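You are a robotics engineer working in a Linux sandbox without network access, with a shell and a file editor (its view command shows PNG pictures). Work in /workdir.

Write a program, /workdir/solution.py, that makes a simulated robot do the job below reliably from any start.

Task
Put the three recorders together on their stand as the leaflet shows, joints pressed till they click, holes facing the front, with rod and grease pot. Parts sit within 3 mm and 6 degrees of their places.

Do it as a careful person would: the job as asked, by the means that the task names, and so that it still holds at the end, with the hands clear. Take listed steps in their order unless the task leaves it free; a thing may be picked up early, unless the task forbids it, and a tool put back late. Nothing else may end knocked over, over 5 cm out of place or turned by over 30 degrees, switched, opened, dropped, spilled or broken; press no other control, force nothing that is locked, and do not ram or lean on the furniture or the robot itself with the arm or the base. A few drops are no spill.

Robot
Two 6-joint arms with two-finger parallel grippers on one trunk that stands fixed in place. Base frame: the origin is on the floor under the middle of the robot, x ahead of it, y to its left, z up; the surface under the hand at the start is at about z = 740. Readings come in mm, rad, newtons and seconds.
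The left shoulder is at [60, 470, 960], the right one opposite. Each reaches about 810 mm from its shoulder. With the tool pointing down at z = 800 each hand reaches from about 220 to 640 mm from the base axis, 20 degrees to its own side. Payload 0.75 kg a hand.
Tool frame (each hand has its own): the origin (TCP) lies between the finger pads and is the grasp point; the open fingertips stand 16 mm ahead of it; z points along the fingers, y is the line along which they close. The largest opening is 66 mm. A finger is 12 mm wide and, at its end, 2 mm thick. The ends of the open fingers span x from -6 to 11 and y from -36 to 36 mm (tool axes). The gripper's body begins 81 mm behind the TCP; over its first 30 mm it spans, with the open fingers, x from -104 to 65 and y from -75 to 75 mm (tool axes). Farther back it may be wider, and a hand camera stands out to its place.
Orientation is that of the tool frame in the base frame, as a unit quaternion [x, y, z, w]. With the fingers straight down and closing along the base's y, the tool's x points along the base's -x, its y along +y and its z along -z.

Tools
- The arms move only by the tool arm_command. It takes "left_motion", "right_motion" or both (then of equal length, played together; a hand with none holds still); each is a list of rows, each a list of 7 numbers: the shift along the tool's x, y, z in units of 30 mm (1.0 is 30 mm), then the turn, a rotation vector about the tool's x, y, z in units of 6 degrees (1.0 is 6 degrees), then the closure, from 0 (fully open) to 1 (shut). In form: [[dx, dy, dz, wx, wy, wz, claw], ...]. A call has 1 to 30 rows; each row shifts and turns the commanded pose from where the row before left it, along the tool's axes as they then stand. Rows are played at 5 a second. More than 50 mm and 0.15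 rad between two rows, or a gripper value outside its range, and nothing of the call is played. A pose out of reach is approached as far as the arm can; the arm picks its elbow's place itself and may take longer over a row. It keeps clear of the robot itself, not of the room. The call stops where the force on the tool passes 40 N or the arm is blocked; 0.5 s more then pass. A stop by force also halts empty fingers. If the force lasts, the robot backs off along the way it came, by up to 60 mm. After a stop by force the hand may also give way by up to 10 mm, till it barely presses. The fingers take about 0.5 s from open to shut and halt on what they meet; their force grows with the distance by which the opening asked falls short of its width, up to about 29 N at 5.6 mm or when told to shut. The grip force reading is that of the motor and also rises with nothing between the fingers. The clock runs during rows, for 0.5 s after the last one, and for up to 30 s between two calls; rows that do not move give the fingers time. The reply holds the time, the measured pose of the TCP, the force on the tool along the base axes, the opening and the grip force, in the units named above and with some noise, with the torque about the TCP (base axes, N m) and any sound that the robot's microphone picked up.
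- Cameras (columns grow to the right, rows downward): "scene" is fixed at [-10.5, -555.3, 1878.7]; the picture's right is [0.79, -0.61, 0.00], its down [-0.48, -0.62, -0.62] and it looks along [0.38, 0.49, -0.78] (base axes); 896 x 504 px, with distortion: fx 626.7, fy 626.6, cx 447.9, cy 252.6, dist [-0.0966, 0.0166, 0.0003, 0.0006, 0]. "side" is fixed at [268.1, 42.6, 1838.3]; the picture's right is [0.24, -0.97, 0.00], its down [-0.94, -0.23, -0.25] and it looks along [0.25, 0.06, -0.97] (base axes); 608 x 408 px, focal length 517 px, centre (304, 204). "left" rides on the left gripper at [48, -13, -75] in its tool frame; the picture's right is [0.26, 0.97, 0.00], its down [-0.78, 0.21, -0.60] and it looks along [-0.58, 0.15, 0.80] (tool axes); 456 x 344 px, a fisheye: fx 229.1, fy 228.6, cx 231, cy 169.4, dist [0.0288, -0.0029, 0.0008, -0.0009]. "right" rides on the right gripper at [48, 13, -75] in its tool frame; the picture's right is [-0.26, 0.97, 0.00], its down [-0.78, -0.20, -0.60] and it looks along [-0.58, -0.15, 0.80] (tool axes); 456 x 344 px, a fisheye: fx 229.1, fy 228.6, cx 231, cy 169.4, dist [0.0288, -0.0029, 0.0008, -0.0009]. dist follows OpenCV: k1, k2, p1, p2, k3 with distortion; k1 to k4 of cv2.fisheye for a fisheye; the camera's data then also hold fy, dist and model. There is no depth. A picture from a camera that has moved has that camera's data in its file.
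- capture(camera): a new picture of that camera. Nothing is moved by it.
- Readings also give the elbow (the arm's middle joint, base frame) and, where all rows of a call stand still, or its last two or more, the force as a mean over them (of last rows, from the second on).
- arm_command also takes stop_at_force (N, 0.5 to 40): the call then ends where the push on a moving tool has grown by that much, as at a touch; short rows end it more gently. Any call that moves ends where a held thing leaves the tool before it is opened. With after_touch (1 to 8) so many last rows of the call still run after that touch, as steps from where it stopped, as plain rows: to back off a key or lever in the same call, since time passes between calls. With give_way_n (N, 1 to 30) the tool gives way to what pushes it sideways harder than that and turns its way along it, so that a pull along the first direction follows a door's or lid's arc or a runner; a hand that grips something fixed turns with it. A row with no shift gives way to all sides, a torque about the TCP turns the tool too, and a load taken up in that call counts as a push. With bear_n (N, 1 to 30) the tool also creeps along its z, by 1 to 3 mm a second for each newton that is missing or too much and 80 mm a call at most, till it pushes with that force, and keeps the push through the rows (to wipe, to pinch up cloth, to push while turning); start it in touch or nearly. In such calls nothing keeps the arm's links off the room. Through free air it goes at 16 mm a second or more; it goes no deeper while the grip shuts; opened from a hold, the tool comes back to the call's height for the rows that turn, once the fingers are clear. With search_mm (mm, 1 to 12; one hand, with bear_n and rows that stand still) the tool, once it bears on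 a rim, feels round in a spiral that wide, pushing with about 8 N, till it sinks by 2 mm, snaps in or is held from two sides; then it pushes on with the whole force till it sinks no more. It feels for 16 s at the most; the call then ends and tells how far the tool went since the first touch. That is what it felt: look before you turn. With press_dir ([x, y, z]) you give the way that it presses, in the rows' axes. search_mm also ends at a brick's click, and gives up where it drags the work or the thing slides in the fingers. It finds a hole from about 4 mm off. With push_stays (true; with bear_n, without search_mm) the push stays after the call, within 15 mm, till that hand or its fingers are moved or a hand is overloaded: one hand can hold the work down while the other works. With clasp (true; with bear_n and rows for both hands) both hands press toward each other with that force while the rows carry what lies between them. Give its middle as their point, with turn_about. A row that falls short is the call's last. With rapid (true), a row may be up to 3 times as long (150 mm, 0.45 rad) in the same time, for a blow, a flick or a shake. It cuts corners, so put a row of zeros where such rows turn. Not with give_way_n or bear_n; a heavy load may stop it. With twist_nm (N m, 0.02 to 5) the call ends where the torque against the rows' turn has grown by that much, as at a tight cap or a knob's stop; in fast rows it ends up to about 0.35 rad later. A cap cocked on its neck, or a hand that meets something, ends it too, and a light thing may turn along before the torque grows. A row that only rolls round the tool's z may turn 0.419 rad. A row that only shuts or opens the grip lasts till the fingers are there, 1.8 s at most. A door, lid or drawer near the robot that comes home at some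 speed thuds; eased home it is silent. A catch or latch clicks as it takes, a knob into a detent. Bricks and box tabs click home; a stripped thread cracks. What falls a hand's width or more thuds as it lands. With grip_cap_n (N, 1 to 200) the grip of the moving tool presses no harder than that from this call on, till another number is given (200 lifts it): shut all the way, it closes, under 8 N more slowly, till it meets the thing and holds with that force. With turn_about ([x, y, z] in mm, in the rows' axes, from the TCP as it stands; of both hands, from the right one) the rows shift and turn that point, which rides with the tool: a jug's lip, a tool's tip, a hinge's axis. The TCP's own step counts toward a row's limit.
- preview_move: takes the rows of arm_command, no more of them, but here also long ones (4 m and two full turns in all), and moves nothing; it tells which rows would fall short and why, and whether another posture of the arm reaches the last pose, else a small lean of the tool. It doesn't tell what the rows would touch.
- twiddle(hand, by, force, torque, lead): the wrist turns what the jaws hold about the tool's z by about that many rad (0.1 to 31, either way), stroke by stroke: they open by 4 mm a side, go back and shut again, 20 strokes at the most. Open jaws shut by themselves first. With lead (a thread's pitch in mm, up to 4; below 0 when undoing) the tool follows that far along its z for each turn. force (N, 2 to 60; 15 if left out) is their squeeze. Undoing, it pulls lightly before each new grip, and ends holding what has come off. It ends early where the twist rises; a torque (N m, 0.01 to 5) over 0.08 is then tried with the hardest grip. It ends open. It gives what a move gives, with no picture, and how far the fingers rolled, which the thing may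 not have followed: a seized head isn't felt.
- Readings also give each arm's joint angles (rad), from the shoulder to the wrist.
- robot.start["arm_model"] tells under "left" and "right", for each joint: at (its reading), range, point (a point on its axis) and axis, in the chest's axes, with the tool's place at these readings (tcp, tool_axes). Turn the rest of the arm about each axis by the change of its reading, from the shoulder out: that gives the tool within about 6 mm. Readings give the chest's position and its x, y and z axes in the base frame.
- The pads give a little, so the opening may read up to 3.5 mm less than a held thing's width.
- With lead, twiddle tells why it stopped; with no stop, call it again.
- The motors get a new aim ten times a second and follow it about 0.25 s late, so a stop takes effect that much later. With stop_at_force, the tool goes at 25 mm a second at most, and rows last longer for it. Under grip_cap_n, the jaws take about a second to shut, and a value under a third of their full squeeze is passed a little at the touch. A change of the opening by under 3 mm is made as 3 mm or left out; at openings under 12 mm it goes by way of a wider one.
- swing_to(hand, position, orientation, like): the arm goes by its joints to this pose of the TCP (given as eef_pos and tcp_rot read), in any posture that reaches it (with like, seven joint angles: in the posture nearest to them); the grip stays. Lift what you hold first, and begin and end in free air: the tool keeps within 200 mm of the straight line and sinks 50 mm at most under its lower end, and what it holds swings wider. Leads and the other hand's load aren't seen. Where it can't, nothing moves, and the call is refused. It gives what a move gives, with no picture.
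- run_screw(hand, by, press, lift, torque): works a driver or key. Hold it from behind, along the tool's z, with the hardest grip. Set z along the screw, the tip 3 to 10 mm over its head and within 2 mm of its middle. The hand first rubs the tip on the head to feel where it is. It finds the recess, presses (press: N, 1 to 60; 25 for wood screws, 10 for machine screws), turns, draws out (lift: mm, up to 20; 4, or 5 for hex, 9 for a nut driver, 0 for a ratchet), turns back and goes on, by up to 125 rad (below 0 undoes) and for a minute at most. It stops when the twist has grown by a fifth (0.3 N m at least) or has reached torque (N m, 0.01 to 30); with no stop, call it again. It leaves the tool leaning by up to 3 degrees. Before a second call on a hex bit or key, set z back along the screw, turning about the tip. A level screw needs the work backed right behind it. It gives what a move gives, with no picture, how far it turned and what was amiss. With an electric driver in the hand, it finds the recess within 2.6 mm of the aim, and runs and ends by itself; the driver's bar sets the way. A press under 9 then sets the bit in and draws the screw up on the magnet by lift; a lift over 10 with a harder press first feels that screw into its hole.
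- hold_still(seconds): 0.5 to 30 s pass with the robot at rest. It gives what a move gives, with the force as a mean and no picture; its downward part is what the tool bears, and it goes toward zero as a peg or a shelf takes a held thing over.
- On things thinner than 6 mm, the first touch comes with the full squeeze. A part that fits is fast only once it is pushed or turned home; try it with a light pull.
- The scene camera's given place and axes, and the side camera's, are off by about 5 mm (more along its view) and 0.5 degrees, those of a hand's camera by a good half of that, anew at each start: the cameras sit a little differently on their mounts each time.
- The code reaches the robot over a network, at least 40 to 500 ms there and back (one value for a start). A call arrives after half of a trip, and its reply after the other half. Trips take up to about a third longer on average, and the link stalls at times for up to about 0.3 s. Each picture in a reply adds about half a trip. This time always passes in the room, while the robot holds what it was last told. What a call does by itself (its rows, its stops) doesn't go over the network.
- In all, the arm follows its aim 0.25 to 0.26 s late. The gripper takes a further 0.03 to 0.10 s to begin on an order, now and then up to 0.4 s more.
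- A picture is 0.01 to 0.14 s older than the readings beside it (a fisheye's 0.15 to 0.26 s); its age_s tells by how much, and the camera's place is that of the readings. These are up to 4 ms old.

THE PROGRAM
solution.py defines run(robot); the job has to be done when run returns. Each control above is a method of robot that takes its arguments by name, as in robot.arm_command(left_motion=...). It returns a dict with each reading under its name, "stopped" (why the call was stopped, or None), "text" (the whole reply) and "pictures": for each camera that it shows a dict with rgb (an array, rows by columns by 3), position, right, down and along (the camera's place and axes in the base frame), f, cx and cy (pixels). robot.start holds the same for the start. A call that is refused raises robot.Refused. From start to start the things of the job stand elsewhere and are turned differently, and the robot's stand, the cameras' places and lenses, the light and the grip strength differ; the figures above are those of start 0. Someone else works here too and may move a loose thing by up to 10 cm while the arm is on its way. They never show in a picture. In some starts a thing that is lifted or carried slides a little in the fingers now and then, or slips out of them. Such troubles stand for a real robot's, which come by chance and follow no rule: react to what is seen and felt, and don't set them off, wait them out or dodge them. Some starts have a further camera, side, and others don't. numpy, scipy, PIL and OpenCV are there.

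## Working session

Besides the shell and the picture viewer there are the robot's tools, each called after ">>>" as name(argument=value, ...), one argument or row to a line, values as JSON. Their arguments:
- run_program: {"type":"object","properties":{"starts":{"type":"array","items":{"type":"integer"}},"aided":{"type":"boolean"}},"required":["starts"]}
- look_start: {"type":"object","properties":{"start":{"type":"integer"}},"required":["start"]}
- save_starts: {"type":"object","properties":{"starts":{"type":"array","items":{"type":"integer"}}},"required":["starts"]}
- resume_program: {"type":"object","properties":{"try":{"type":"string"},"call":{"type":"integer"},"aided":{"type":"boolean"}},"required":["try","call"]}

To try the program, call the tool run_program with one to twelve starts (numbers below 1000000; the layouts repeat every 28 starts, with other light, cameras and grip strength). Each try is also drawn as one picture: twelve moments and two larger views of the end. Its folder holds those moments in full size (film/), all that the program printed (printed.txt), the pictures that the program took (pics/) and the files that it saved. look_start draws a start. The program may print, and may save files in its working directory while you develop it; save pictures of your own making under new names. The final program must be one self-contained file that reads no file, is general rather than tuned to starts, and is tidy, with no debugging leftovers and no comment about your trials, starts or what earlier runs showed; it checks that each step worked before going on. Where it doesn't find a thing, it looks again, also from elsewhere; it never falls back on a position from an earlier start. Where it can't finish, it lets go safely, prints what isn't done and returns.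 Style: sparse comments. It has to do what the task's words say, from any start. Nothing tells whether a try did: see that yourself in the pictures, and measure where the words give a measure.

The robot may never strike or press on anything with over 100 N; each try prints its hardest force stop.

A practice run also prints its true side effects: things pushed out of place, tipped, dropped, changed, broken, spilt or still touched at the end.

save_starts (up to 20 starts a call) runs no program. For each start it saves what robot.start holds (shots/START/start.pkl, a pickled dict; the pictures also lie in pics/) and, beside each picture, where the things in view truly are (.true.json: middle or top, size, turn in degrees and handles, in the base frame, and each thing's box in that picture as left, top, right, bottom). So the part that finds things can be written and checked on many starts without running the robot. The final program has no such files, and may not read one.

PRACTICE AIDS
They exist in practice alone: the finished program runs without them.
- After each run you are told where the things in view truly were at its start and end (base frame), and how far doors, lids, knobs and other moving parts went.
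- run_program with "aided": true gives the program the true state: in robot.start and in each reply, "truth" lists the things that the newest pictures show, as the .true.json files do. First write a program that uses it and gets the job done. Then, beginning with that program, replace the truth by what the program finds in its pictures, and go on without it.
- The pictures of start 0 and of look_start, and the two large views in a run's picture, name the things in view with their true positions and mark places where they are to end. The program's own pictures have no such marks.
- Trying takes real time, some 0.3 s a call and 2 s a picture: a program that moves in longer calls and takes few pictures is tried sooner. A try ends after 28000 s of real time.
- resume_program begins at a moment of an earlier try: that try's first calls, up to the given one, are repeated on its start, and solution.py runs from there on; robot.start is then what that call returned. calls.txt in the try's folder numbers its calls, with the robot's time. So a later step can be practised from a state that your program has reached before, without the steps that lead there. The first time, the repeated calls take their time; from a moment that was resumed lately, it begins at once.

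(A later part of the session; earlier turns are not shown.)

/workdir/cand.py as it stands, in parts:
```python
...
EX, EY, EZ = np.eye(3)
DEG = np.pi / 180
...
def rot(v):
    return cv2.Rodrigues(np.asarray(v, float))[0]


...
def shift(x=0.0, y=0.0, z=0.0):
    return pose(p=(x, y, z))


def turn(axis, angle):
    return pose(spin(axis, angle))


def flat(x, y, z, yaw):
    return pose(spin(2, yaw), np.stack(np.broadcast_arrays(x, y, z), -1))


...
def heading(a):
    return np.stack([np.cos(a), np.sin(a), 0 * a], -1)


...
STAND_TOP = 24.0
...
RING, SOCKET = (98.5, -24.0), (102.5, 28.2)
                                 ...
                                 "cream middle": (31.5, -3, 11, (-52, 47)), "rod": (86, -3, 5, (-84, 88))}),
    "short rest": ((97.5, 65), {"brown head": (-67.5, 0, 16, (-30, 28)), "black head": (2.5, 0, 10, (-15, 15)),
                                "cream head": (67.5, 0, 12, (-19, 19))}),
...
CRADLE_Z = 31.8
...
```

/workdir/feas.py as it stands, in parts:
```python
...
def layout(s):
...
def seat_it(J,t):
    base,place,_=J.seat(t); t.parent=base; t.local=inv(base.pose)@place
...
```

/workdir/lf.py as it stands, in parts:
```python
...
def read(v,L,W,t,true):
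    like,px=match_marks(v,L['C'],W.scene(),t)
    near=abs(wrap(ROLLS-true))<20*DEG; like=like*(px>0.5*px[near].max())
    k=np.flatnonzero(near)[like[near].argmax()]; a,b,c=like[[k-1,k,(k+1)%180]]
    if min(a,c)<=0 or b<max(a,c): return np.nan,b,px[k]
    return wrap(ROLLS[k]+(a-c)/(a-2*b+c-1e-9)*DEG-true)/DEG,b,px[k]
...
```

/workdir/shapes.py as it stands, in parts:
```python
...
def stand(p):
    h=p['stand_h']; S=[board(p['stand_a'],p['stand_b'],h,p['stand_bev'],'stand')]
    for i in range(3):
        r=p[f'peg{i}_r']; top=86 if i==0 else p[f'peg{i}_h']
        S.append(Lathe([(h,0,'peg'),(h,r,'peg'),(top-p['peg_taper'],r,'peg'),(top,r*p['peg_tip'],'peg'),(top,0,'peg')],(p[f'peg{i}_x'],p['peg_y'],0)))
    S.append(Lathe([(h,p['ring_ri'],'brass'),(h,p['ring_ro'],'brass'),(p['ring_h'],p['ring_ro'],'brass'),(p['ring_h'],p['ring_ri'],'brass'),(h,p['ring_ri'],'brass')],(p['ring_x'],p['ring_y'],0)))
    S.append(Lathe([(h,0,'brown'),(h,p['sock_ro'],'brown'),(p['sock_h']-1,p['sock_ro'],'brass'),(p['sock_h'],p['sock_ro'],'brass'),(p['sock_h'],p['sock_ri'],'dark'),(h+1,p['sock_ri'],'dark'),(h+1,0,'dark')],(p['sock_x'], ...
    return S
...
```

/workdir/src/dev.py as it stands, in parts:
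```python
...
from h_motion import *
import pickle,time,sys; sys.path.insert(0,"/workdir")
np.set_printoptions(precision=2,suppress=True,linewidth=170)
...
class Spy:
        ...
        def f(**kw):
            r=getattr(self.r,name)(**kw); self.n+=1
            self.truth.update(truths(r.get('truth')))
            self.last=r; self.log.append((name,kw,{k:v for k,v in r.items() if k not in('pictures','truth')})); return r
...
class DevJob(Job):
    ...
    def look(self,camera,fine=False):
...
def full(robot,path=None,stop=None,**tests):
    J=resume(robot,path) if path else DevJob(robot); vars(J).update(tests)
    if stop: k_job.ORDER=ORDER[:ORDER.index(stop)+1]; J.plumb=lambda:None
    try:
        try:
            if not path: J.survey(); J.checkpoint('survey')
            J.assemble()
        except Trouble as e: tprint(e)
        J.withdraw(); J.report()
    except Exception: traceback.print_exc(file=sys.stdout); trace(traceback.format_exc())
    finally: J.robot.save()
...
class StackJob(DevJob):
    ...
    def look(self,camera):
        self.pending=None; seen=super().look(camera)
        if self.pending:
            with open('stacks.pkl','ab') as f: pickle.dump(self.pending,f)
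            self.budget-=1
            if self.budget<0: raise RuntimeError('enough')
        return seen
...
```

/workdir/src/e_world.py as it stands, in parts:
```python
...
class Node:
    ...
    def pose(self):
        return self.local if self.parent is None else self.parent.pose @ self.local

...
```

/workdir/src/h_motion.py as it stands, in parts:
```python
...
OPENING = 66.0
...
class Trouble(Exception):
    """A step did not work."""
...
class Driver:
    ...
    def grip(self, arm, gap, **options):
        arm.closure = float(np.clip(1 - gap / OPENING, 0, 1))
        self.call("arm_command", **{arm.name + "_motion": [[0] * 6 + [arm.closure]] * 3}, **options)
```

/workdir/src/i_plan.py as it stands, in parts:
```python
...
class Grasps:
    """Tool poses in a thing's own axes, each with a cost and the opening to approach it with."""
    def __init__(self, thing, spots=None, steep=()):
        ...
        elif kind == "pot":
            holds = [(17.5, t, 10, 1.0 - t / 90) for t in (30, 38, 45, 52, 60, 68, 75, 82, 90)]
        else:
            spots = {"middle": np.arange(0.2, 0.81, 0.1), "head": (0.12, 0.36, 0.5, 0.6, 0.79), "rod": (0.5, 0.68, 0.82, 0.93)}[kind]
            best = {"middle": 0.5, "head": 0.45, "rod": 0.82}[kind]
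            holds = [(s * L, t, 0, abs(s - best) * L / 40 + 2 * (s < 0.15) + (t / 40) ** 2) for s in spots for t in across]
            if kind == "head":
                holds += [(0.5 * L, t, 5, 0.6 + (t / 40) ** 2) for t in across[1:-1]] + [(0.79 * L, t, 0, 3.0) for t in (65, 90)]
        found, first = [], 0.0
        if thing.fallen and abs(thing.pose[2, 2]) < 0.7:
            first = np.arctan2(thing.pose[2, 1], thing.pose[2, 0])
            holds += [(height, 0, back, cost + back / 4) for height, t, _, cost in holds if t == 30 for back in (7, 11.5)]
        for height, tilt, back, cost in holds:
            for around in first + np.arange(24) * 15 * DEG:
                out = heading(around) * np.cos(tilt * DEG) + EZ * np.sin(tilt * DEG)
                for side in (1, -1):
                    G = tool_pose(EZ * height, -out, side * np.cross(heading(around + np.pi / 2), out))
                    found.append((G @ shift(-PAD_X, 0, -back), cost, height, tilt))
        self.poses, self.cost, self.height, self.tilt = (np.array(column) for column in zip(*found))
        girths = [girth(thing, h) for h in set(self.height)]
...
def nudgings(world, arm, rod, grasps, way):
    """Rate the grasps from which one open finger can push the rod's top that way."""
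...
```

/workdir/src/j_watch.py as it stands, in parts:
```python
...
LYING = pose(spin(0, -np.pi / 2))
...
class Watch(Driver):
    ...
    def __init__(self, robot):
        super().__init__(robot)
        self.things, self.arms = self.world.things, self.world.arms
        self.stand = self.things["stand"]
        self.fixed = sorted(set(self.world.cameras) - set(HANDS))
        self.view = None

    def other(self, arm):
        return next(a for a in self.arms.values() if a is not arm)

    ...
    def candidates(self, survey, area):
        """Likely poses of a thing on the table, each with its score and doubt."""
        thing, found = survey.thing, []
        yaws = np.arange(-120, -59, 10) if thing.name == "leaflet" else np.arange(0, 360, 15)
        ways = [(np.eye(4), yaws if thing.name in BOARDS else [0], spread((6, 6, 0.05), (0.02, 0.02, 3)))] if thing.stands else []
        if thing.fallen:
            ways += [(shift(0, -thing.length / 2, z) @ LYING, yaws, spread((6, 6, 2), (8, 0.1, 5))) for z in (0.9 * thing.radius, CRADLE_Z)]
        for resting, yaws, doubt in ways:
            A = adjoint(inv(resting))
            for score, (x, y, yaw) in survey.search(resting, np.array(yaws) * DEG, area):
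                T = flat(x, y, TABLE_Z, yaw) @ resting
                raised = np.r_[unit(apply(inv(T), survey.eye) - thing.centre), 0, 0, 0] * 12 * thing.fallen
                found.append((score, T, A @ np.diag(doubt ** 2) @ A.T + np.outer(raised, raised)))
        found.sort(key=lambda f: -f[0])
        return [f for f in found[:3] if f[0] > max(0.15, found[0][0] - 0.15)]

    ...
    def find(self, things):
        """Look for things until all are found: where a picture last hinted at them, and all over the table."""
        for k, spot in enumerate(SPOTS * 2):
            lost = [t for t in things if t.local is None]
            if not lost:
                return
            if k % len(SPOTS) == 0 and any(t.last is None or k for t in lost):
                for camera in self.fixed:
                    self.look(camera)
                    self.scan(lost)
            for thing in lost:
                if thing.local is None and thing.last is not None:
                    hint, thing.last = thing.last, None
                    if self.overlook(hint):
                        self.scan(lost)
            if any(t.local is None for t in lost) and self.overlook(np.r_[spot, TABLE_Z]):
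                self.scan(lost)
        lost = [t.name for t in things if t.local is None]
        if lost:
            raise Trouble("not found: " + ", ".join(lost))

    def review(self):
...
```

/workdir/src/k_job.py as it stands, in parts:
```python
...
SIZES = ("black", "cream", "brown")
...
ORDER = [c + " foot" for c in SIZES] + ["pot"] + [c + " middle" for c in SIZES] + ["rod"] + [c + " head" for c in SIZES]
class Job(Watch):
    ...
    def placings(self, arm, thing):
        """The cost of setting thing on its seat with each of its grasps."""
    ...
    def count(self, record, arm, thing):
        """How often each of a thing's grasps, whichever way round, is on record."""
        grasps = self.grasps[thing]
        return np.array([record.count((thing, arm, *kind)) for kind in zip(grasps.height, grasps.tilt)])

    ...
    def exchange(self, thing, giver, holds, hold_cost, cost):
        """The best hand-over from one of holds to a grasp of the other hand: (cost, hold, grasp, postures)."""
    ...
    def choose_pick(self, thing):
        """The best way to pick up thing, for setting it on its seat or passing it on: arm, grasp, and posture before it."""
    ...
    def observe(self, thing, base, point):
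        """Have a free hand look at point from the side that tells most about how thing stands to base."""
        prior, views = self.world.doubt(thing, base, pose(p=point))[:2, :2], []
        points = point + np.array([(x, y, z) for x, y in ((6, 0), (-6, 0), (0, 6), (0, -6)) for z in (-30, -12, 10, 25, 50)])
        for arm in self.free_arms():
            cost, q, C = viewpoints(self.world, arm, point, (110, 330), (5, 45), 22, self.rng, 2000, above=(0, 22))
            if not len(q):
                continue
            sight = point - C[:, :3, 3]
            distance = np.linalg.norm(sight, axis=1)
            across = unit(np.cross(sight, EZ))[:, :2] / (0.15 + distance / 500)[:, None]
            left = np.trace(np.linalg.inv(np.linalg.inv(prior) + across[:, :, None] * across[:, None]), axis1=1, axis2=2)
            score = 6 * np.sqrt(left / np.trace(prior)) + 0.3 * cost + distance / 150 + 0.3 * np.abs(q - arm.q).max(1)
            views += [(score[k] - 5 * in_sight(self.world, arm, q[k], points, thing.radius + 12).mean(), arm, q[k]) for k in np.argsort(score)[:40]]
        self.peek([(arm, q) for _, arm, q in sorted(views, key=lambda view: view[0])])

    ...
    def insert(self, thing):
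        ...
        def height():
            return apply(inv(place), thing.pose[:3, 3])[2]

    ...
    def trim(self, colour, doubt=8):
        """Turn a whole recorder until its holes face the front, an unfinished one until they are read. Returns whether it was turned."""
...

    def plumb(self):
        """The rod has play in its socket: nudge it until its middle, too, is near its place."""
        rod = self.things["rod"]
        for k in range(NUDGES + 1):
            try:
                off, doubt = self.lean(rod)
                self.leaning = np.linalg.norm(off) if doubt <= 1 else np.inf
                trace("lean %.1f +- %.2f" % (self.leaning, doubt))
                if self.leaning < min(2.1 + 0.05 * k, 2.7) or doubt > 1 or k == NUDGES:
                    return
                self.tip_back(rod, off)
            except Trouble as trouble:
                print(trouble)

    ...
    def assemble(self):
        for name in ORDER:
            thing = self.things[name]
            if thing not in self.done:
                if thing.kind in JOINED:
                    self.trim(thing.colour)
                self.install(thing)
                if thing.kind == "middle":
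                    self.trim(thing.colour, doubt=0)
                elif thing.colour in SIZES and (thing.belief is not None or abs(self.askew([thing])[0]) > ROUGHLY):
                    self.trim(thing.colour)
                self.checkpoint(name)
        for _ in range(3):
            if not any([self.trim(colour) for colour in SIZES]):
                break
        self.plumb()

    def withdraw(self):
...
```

View /tmp/a.png

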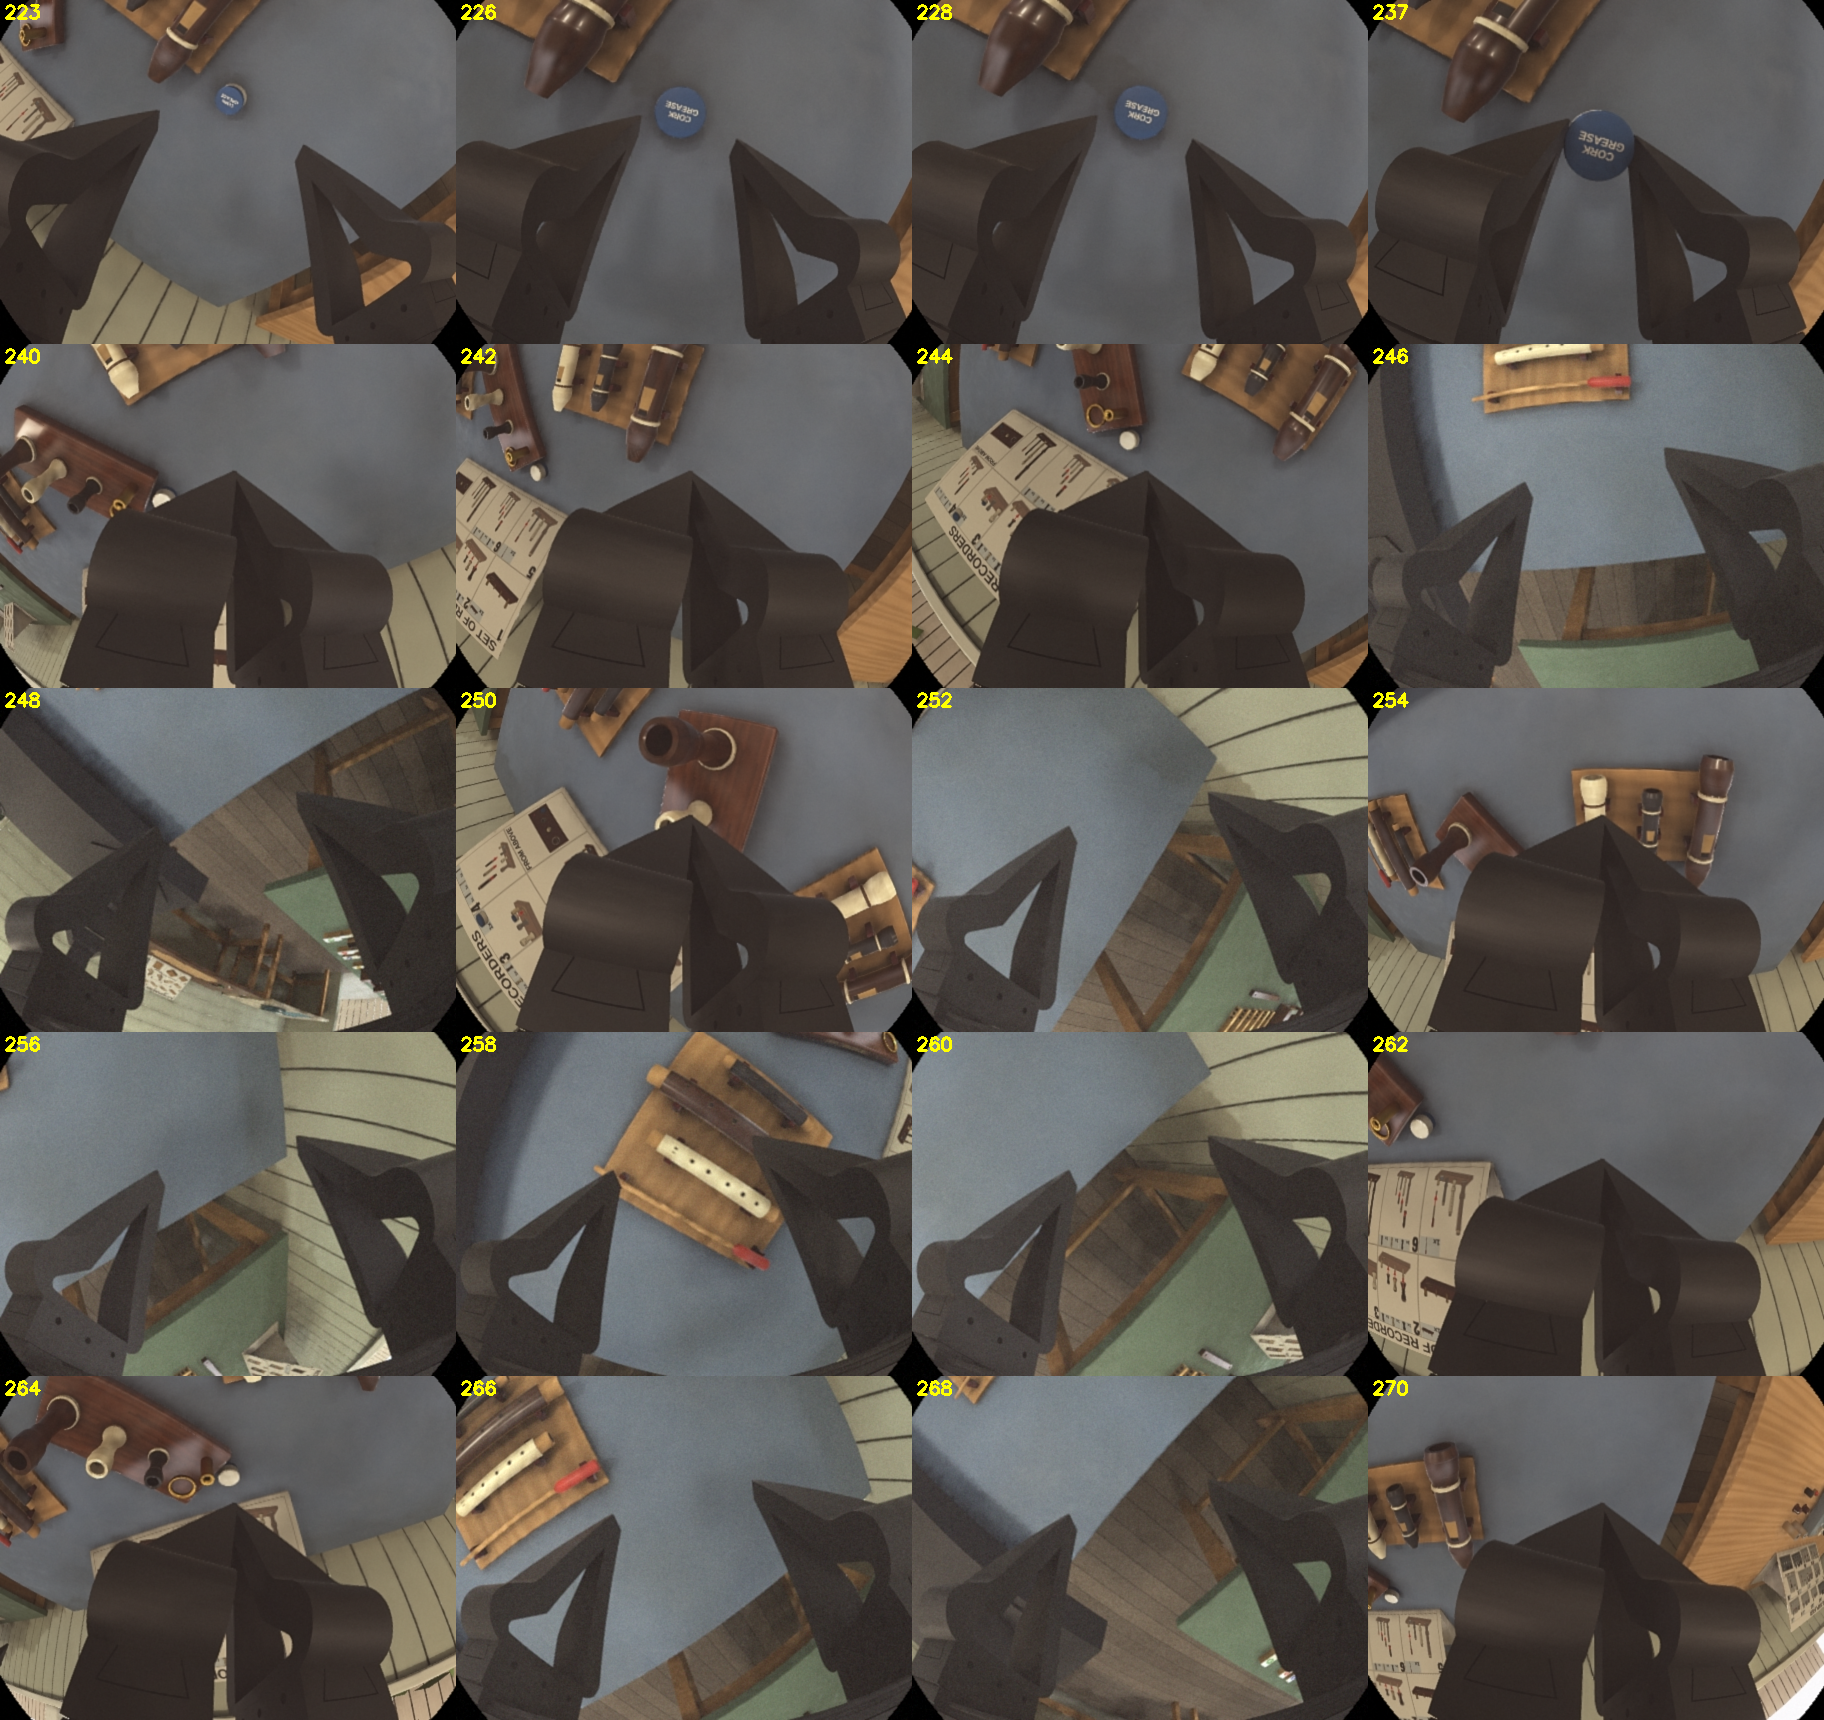

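```bash
cd /workdir && python3 - <<'EOF'
def sub(p,a,b,n=1):
    s=open(p).read(); assert s.count(a)==n,(p,a,s.count(a)); open(p,'w').write(s.replace(a,b))
p='src/j_watch.py'
sub(p,'''for z in (0.9 * thing.radius, CRADLE_Z)]
''','''for z in (0.9 * thing.radius, CRADLE_Z)]
            ways += [(shift(z=thing.length) @ turn(0, np.pi), *ways[0][1:])] * thing.stands
''')
sub(p,'''                continue
            self.look(arm.name, fine)''','''                continue
            if arm.load is None and arm.closure:
                self.grip(arm, OPENING)
            self.look(arm.name, fine)''')
sub(p,'''        if lost:
            raise Trouble("not found: " + ", ".join(lost))''','''        if lost:
            self.fruitless += 1
            raise (Trouble if self.fruitless < 3 else RuntimeError)("not found: " + ", ".join(lost))''')
sub(p,'        self.view = None\n','        self.view, self.fruitless = None, 0\n')
p='src/i_plan.py'
sub(p,'''        found, first = [], 0.0
''','''        found, first = [], 0.0
        if kind == "pot" and thing.pose[2, 2] < 0.7:
            holds += [(L - height, -t, back, cost) for height, t, back, cost in holds]
''')
sub(p,'for height, t, _, cost in holds if t == 30 for back','for height, t, _, cost in holds if t == (-30 if kind == "pot" else 30) for back')
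p='src/k_job.py'
sub(p,'def plumb(self):','def plumb(self, within):')
sub(p,'min(2.1 + 0.05 * k, 2.7)','min(within + 0.05 * k, 2.7)')
sub(p,'        self.plumb()\n','        self.plumb(2.7)\n')
sub(p,'''                    self.trim(thing.colour, doubt=0)
''','''                    self.trim(thing.colour, doubt=0)
                elif thing.kind == "rod":
                    self.plumb(2.2)
''')
sub('src/dev.py','J.plumb=lambda:None','J.plumb=lambda w:None')
EOF
sed -n '/    def fit/,/    def rehearse/p' src/e_world.py | head -70; sed -n '/    def put/,/^$/p' src/e_world.py; ls shots | tr '\n' ' '
cat > /tmp/potf.py <<'EOF'
import sys,time; sys.path.insert(0,'/workdir')
from feas import *
k_job.trace=lambda *a: print('    ',*a)
J,T=layout(21)
for c in SIZES: seat_it(J,J.things[c+' foot'])
pot=J.things['pot']; pot.fallen=True
for nm,P in (('flip 616,250',flat(616,250,740,0)@shift(z=pot.length)@turn(0,np.pi)),('flip 560,400',flat(580,400,740,0)@shift(z=pot.length)@turn(0,np.pi)),
             ('lying',flat(580,400,740,1)@shift(0,-10,14.7)@LYING),('lying2',flat(580,400,740,3)@shift(0,-10,14.7)@LYING),('lying 616',flat(620,255,740,5)@shift(0,-10,14.7)@LYING)):
    t0=time.time(); pot.parent=None; pot.local=P; G=J.grasps[pot]=Grasps(pot); print(nm,len(G.poses))
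    try:
        arm,k,q=J.choose_pick(pot); print('  pick',arm.name,G.height[k],G.tilt[k],'%.1fs'%(time.time()-t0))
        c,_,j,q=J.exchange(pot,arm,G.poses[k][None],np.zeros(1),J.placings(J.other(arm),pot)); print('  exch %.1f'%c,j is not None and (G.height[j],G.tilt[j]))
    except Trouble as e: print(e)
EOF
cat > /tmp/rodf.py <<'EOF'
import sys,time; sys.path.insert(0,'/workdir')
from feas import *
for s in map(int,sys.argv[1:]):
  J,T=layout(s); rod=J.things['rod']
  for upto in ('rod','brown head'):
    for n in ORDER[:ORDER.index(upto)+1]: seat_it(J,J.things[n])
    out=''
    for a in range(0,360,60):
        w=heading(a*DEG); rod.local=shift(*SOCKET,STAND_TOP)@pose(rot(np.cross(EZ,w)*2*DEG),-0.6*w)
        g=Grasps(rod,[(0.93*rod.length,0),(0.82*rod.length,0.5)],steep=(60,75,90)); way=-J.stand.pose[:3,:3]@w
        c=[nudgings(J.world,arm,rod,g,way)[0] for arm in J.arms.values()]
        out+=' %5.1f(%3d)'%(min(x.min() for x in c),sum(np.isfinite(x).sum() for x in c))
    print(s,'%-10s'%upto,out,flush=True)
EOF
export OMP_NUM_THREADS=1; python3 /tmp/rodf.py 12 4 5 6 7 22 > /tmp/r.txt 2>&1 & python3 /tmp/potf.py; wait; cat /tmp/r.txt
```

```text
    def fit(self, view, wanted=None, enough=0.35):
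        """Learn from a picture. Returns for each thing in view how many edge points it has and what share was seen."""
        wanted, report = set(wanted or self.placed()), {}
        while True:
            total, information, support = self.align(view, wanted)
            report.update(support)
            absent = {thing for thing, (_, share) in support.items() if share < enough}
            if not absent:
                P = np.linalg.solve(np.eye(self.n) + self.P @ information, self.P)
                self.P = (P + P.T) / 2
                return report
            self.nudge(-total)
            wanted -= absent
    def put(self, node, parent, local, doubt):
        """Forget where node was. doubt is a covariance or standard deviations in its own axes."""
        node.parent, node.local = parent, local
        self.P[node.at] = self.P[:, node.at] = 0
        self.loosen(node, doubt)

0 1 10 11 12 13 14 15 16 17 18 19 2 20 21 22 23 24 25 26 27 3 4 5 6 7 8 9 flip 616,250 864
     ways l inf l 42.5 r inf r inf l inf r inf
  pick left 3.1050000000000004 -75 0.4s
  exch inf False
flip 560,400 864
     ways l inf l 40.0 r inf r inf l inf r inf
  pick left 3.1050000000000004 -90 0.6s
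  exch inf False
lying 960
     ways l 7.1 l 42.5 r inf r inf l inf r inf
  pick left 17.5 30 0.5s
  exch inf False
lying2 960
     ways l 7.2 l 42.1 r inf r inf l inf r inf
  pick left 17.5 45 0.4s
  exch inf False
lying 616 960
     ways l inf l 47.3 r inf r inf l inf r inf
  pick left 3.1050000000000004 0 0.4s
  exch inf False
12 rod          11.8( 23)   1.8( 29)   4.5( 31)  12.8( 33)   1.7( 30)   4.0( 21)
12 brown head    inf(  0)   inf(  0)   inf(  0)  12.9( 11)   7.0(  9)  27.7(  6)
4 rod           0.3(136)   1.1(150)   4.9(145)   0.3(154)   1.1(139)   3.8(140)
4 brown head    0.3( 82)   5.0( 91)  13.6( 93)   0.3(121)   2.9(100)  12.9( 83)
5 rod           0.2(461)   0.3(458)   0.0(435)   0.2(407)   0.3(413)   0.0(417)
5 brown head    0.3(380)   0.3(381)   0.0(383)   0.3(370)   0.3(382)   0.0(358)
6 rod           0.3(303)   0.1(299)   1.3(297)   0.2(305)   0.0(309)   1.3(300)
6 brown head    4.2(191)   0.1(165)   1.3(202)   1.3(210)   0.0(230)   1.3(178)
7 rod           0.3(288)   0.1(299)   1.3(284)   0.3(295)   0.1(300)   1.3(287)
7 brown head    4.1(188)   0.1(180)   1.3(192)   1.2(206)   0.1(222)   1.3(180)
22 rod           0.3(161)   0.1(154)   3.3(149)   0.2(150)   0.1(165)   3.5(156)
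22 brown head    4.2( 89)   0.1( 56)  10.1( 86)   2.1( 85)   0.1(107)   9.9( 71)
```

>>> save_starts(
  starts=[161],
)

```text
shots/161: start.pkl, pics/000_scene.true.json, pics/000_right.true.json, pics/000_left.true.json, pics/000_side.true.json
```

```bash
cd /workdir && ls && ls src old && wc -l src/*.py && md5sum solution.py && diff -r src old/final4/src 2>/dev/null | head -150
```

```text
__pycache__
armfit.py
ba.pkl
ba.py
blr.py
blr_foot.pkl
blr_middle.pkl
build.py
cand.py
dl.sh
dump.py
ed.py
ev.py
feas.py
fr.py
hd.pkl
hd.py
hr.pkl
hr.py
hw.pkl
hw.py
hw2.py
hw3.py
hw4.py
lf.py
lfr.py
lfs.py
mont.py
mv.py
o1.txt
o2.txt
off.py
old
pics
prof.py
pv.py
rel.py
rodlean.py
rolls.py
rp.py
runs
shapes.py
shots
sim.py
simall.sh
solution.py
src
st.py
st2.py
start0
stk.py
stretch.py
stub.py
stub2.py
sw.py
t.py
t2.py
t3.py
t4.py
t5.py
unw.py
v
yw.py
old:
armfit.py
ba.py
dump.py
final1
final2
final3
final4
j_job_draft.py
mont.py
off.py
shapes.py
solution.py
src0
src1
src2
src3
src4
src5
t.py

src:
__pycache__
a_geom.py
b_kin.py
c_solid.py
d_parts.py
dev.py
e_world.py
f_find.py
g_room.py
h_motion.py
i_plan.py
j_watch.py
k_job.py
   148 src/a_geom.py
    75 src/b_kin.py
   273 src/c_solid.py
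   139 src/d_parts.py
   181 src/dev.py
   265 src/e_world.py
   190 src/f_find.py
   142 src/g_room.py
   217 src/h_motion.py
   189 src/i_plan.py
   364 src/j_watch.py
   617 src/k_job.py
  2800 total
be83671205b274f7d3379ad6fac8b933  solution.py
diff -r src/dev.py old/final4/src/dev.py
116c116
<     if stop: k_job.ORDER=ORDER[:ORDER.index(stop)+1]; J.plumb=lambda w:None
---
>     if stop: k_job.ORDER=ORDER[:ORDER.index(stop)+1]; J.plumb=lambda:None
diff -r src/i_plan.py old/final4/src/i_plan.py
39,40d38
<         if kind == "pot" and thing.pose[2, 2] < 0.7:
<             holds += [(L - height, -t, back, cost) for height, t, back, cost in holds]
43c41
<             holds += [(height, 0, back, cost + back / 4) for height, t, _, cost in holds if t == (-30 if kind == "pot" else 30) for back in (7, 11.5)]
---
>             holds += [(height, 0, back, cost + back / 4) for height, t, _, cost in holds if t == 30 for back in (7, 11.5)]
diff -r src/j_watch.py old/final4/src/j_watch.py
28c28
<         self.view, self.fruitless = None, 0
---
>         self.view = None
67,68d66
<             if arm.load is None and arm.closure:
<                 self.grip(arm, OPENING)
80d77
<             ways += [(shift(z=thing.length) @ turn(0, np.pi), *ways[0][1:])] * thing.stands
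322,323c319
<             self.fruitless += 1
<             raise (Trouble if self.fruitless < 3 else RuntimeError)("not found: " + ", ".join(lost))
---
>             raise Trouble("not found: " + ", ".join(lost))
diff -r src/k_job.py old/final4/src/k_job.py
529c529
<     def plumb(self, within):
---
>     def plumb(self):
537c537
<                 if self.leaning < min(within + 0.05 * k, 2.7) or doubt > 1 or k == NUDGES:
---
>                 if self.leaning < min(2.1 + 0.05 * k, 2.7) or doubt > 1 or k == NUDGES:
569,570d568
<                 elif thing.kind == "rod":
<                     self.plumb(2.2)
577c575
<         self.plumb(2.7)
---
>         self.plumb()
```

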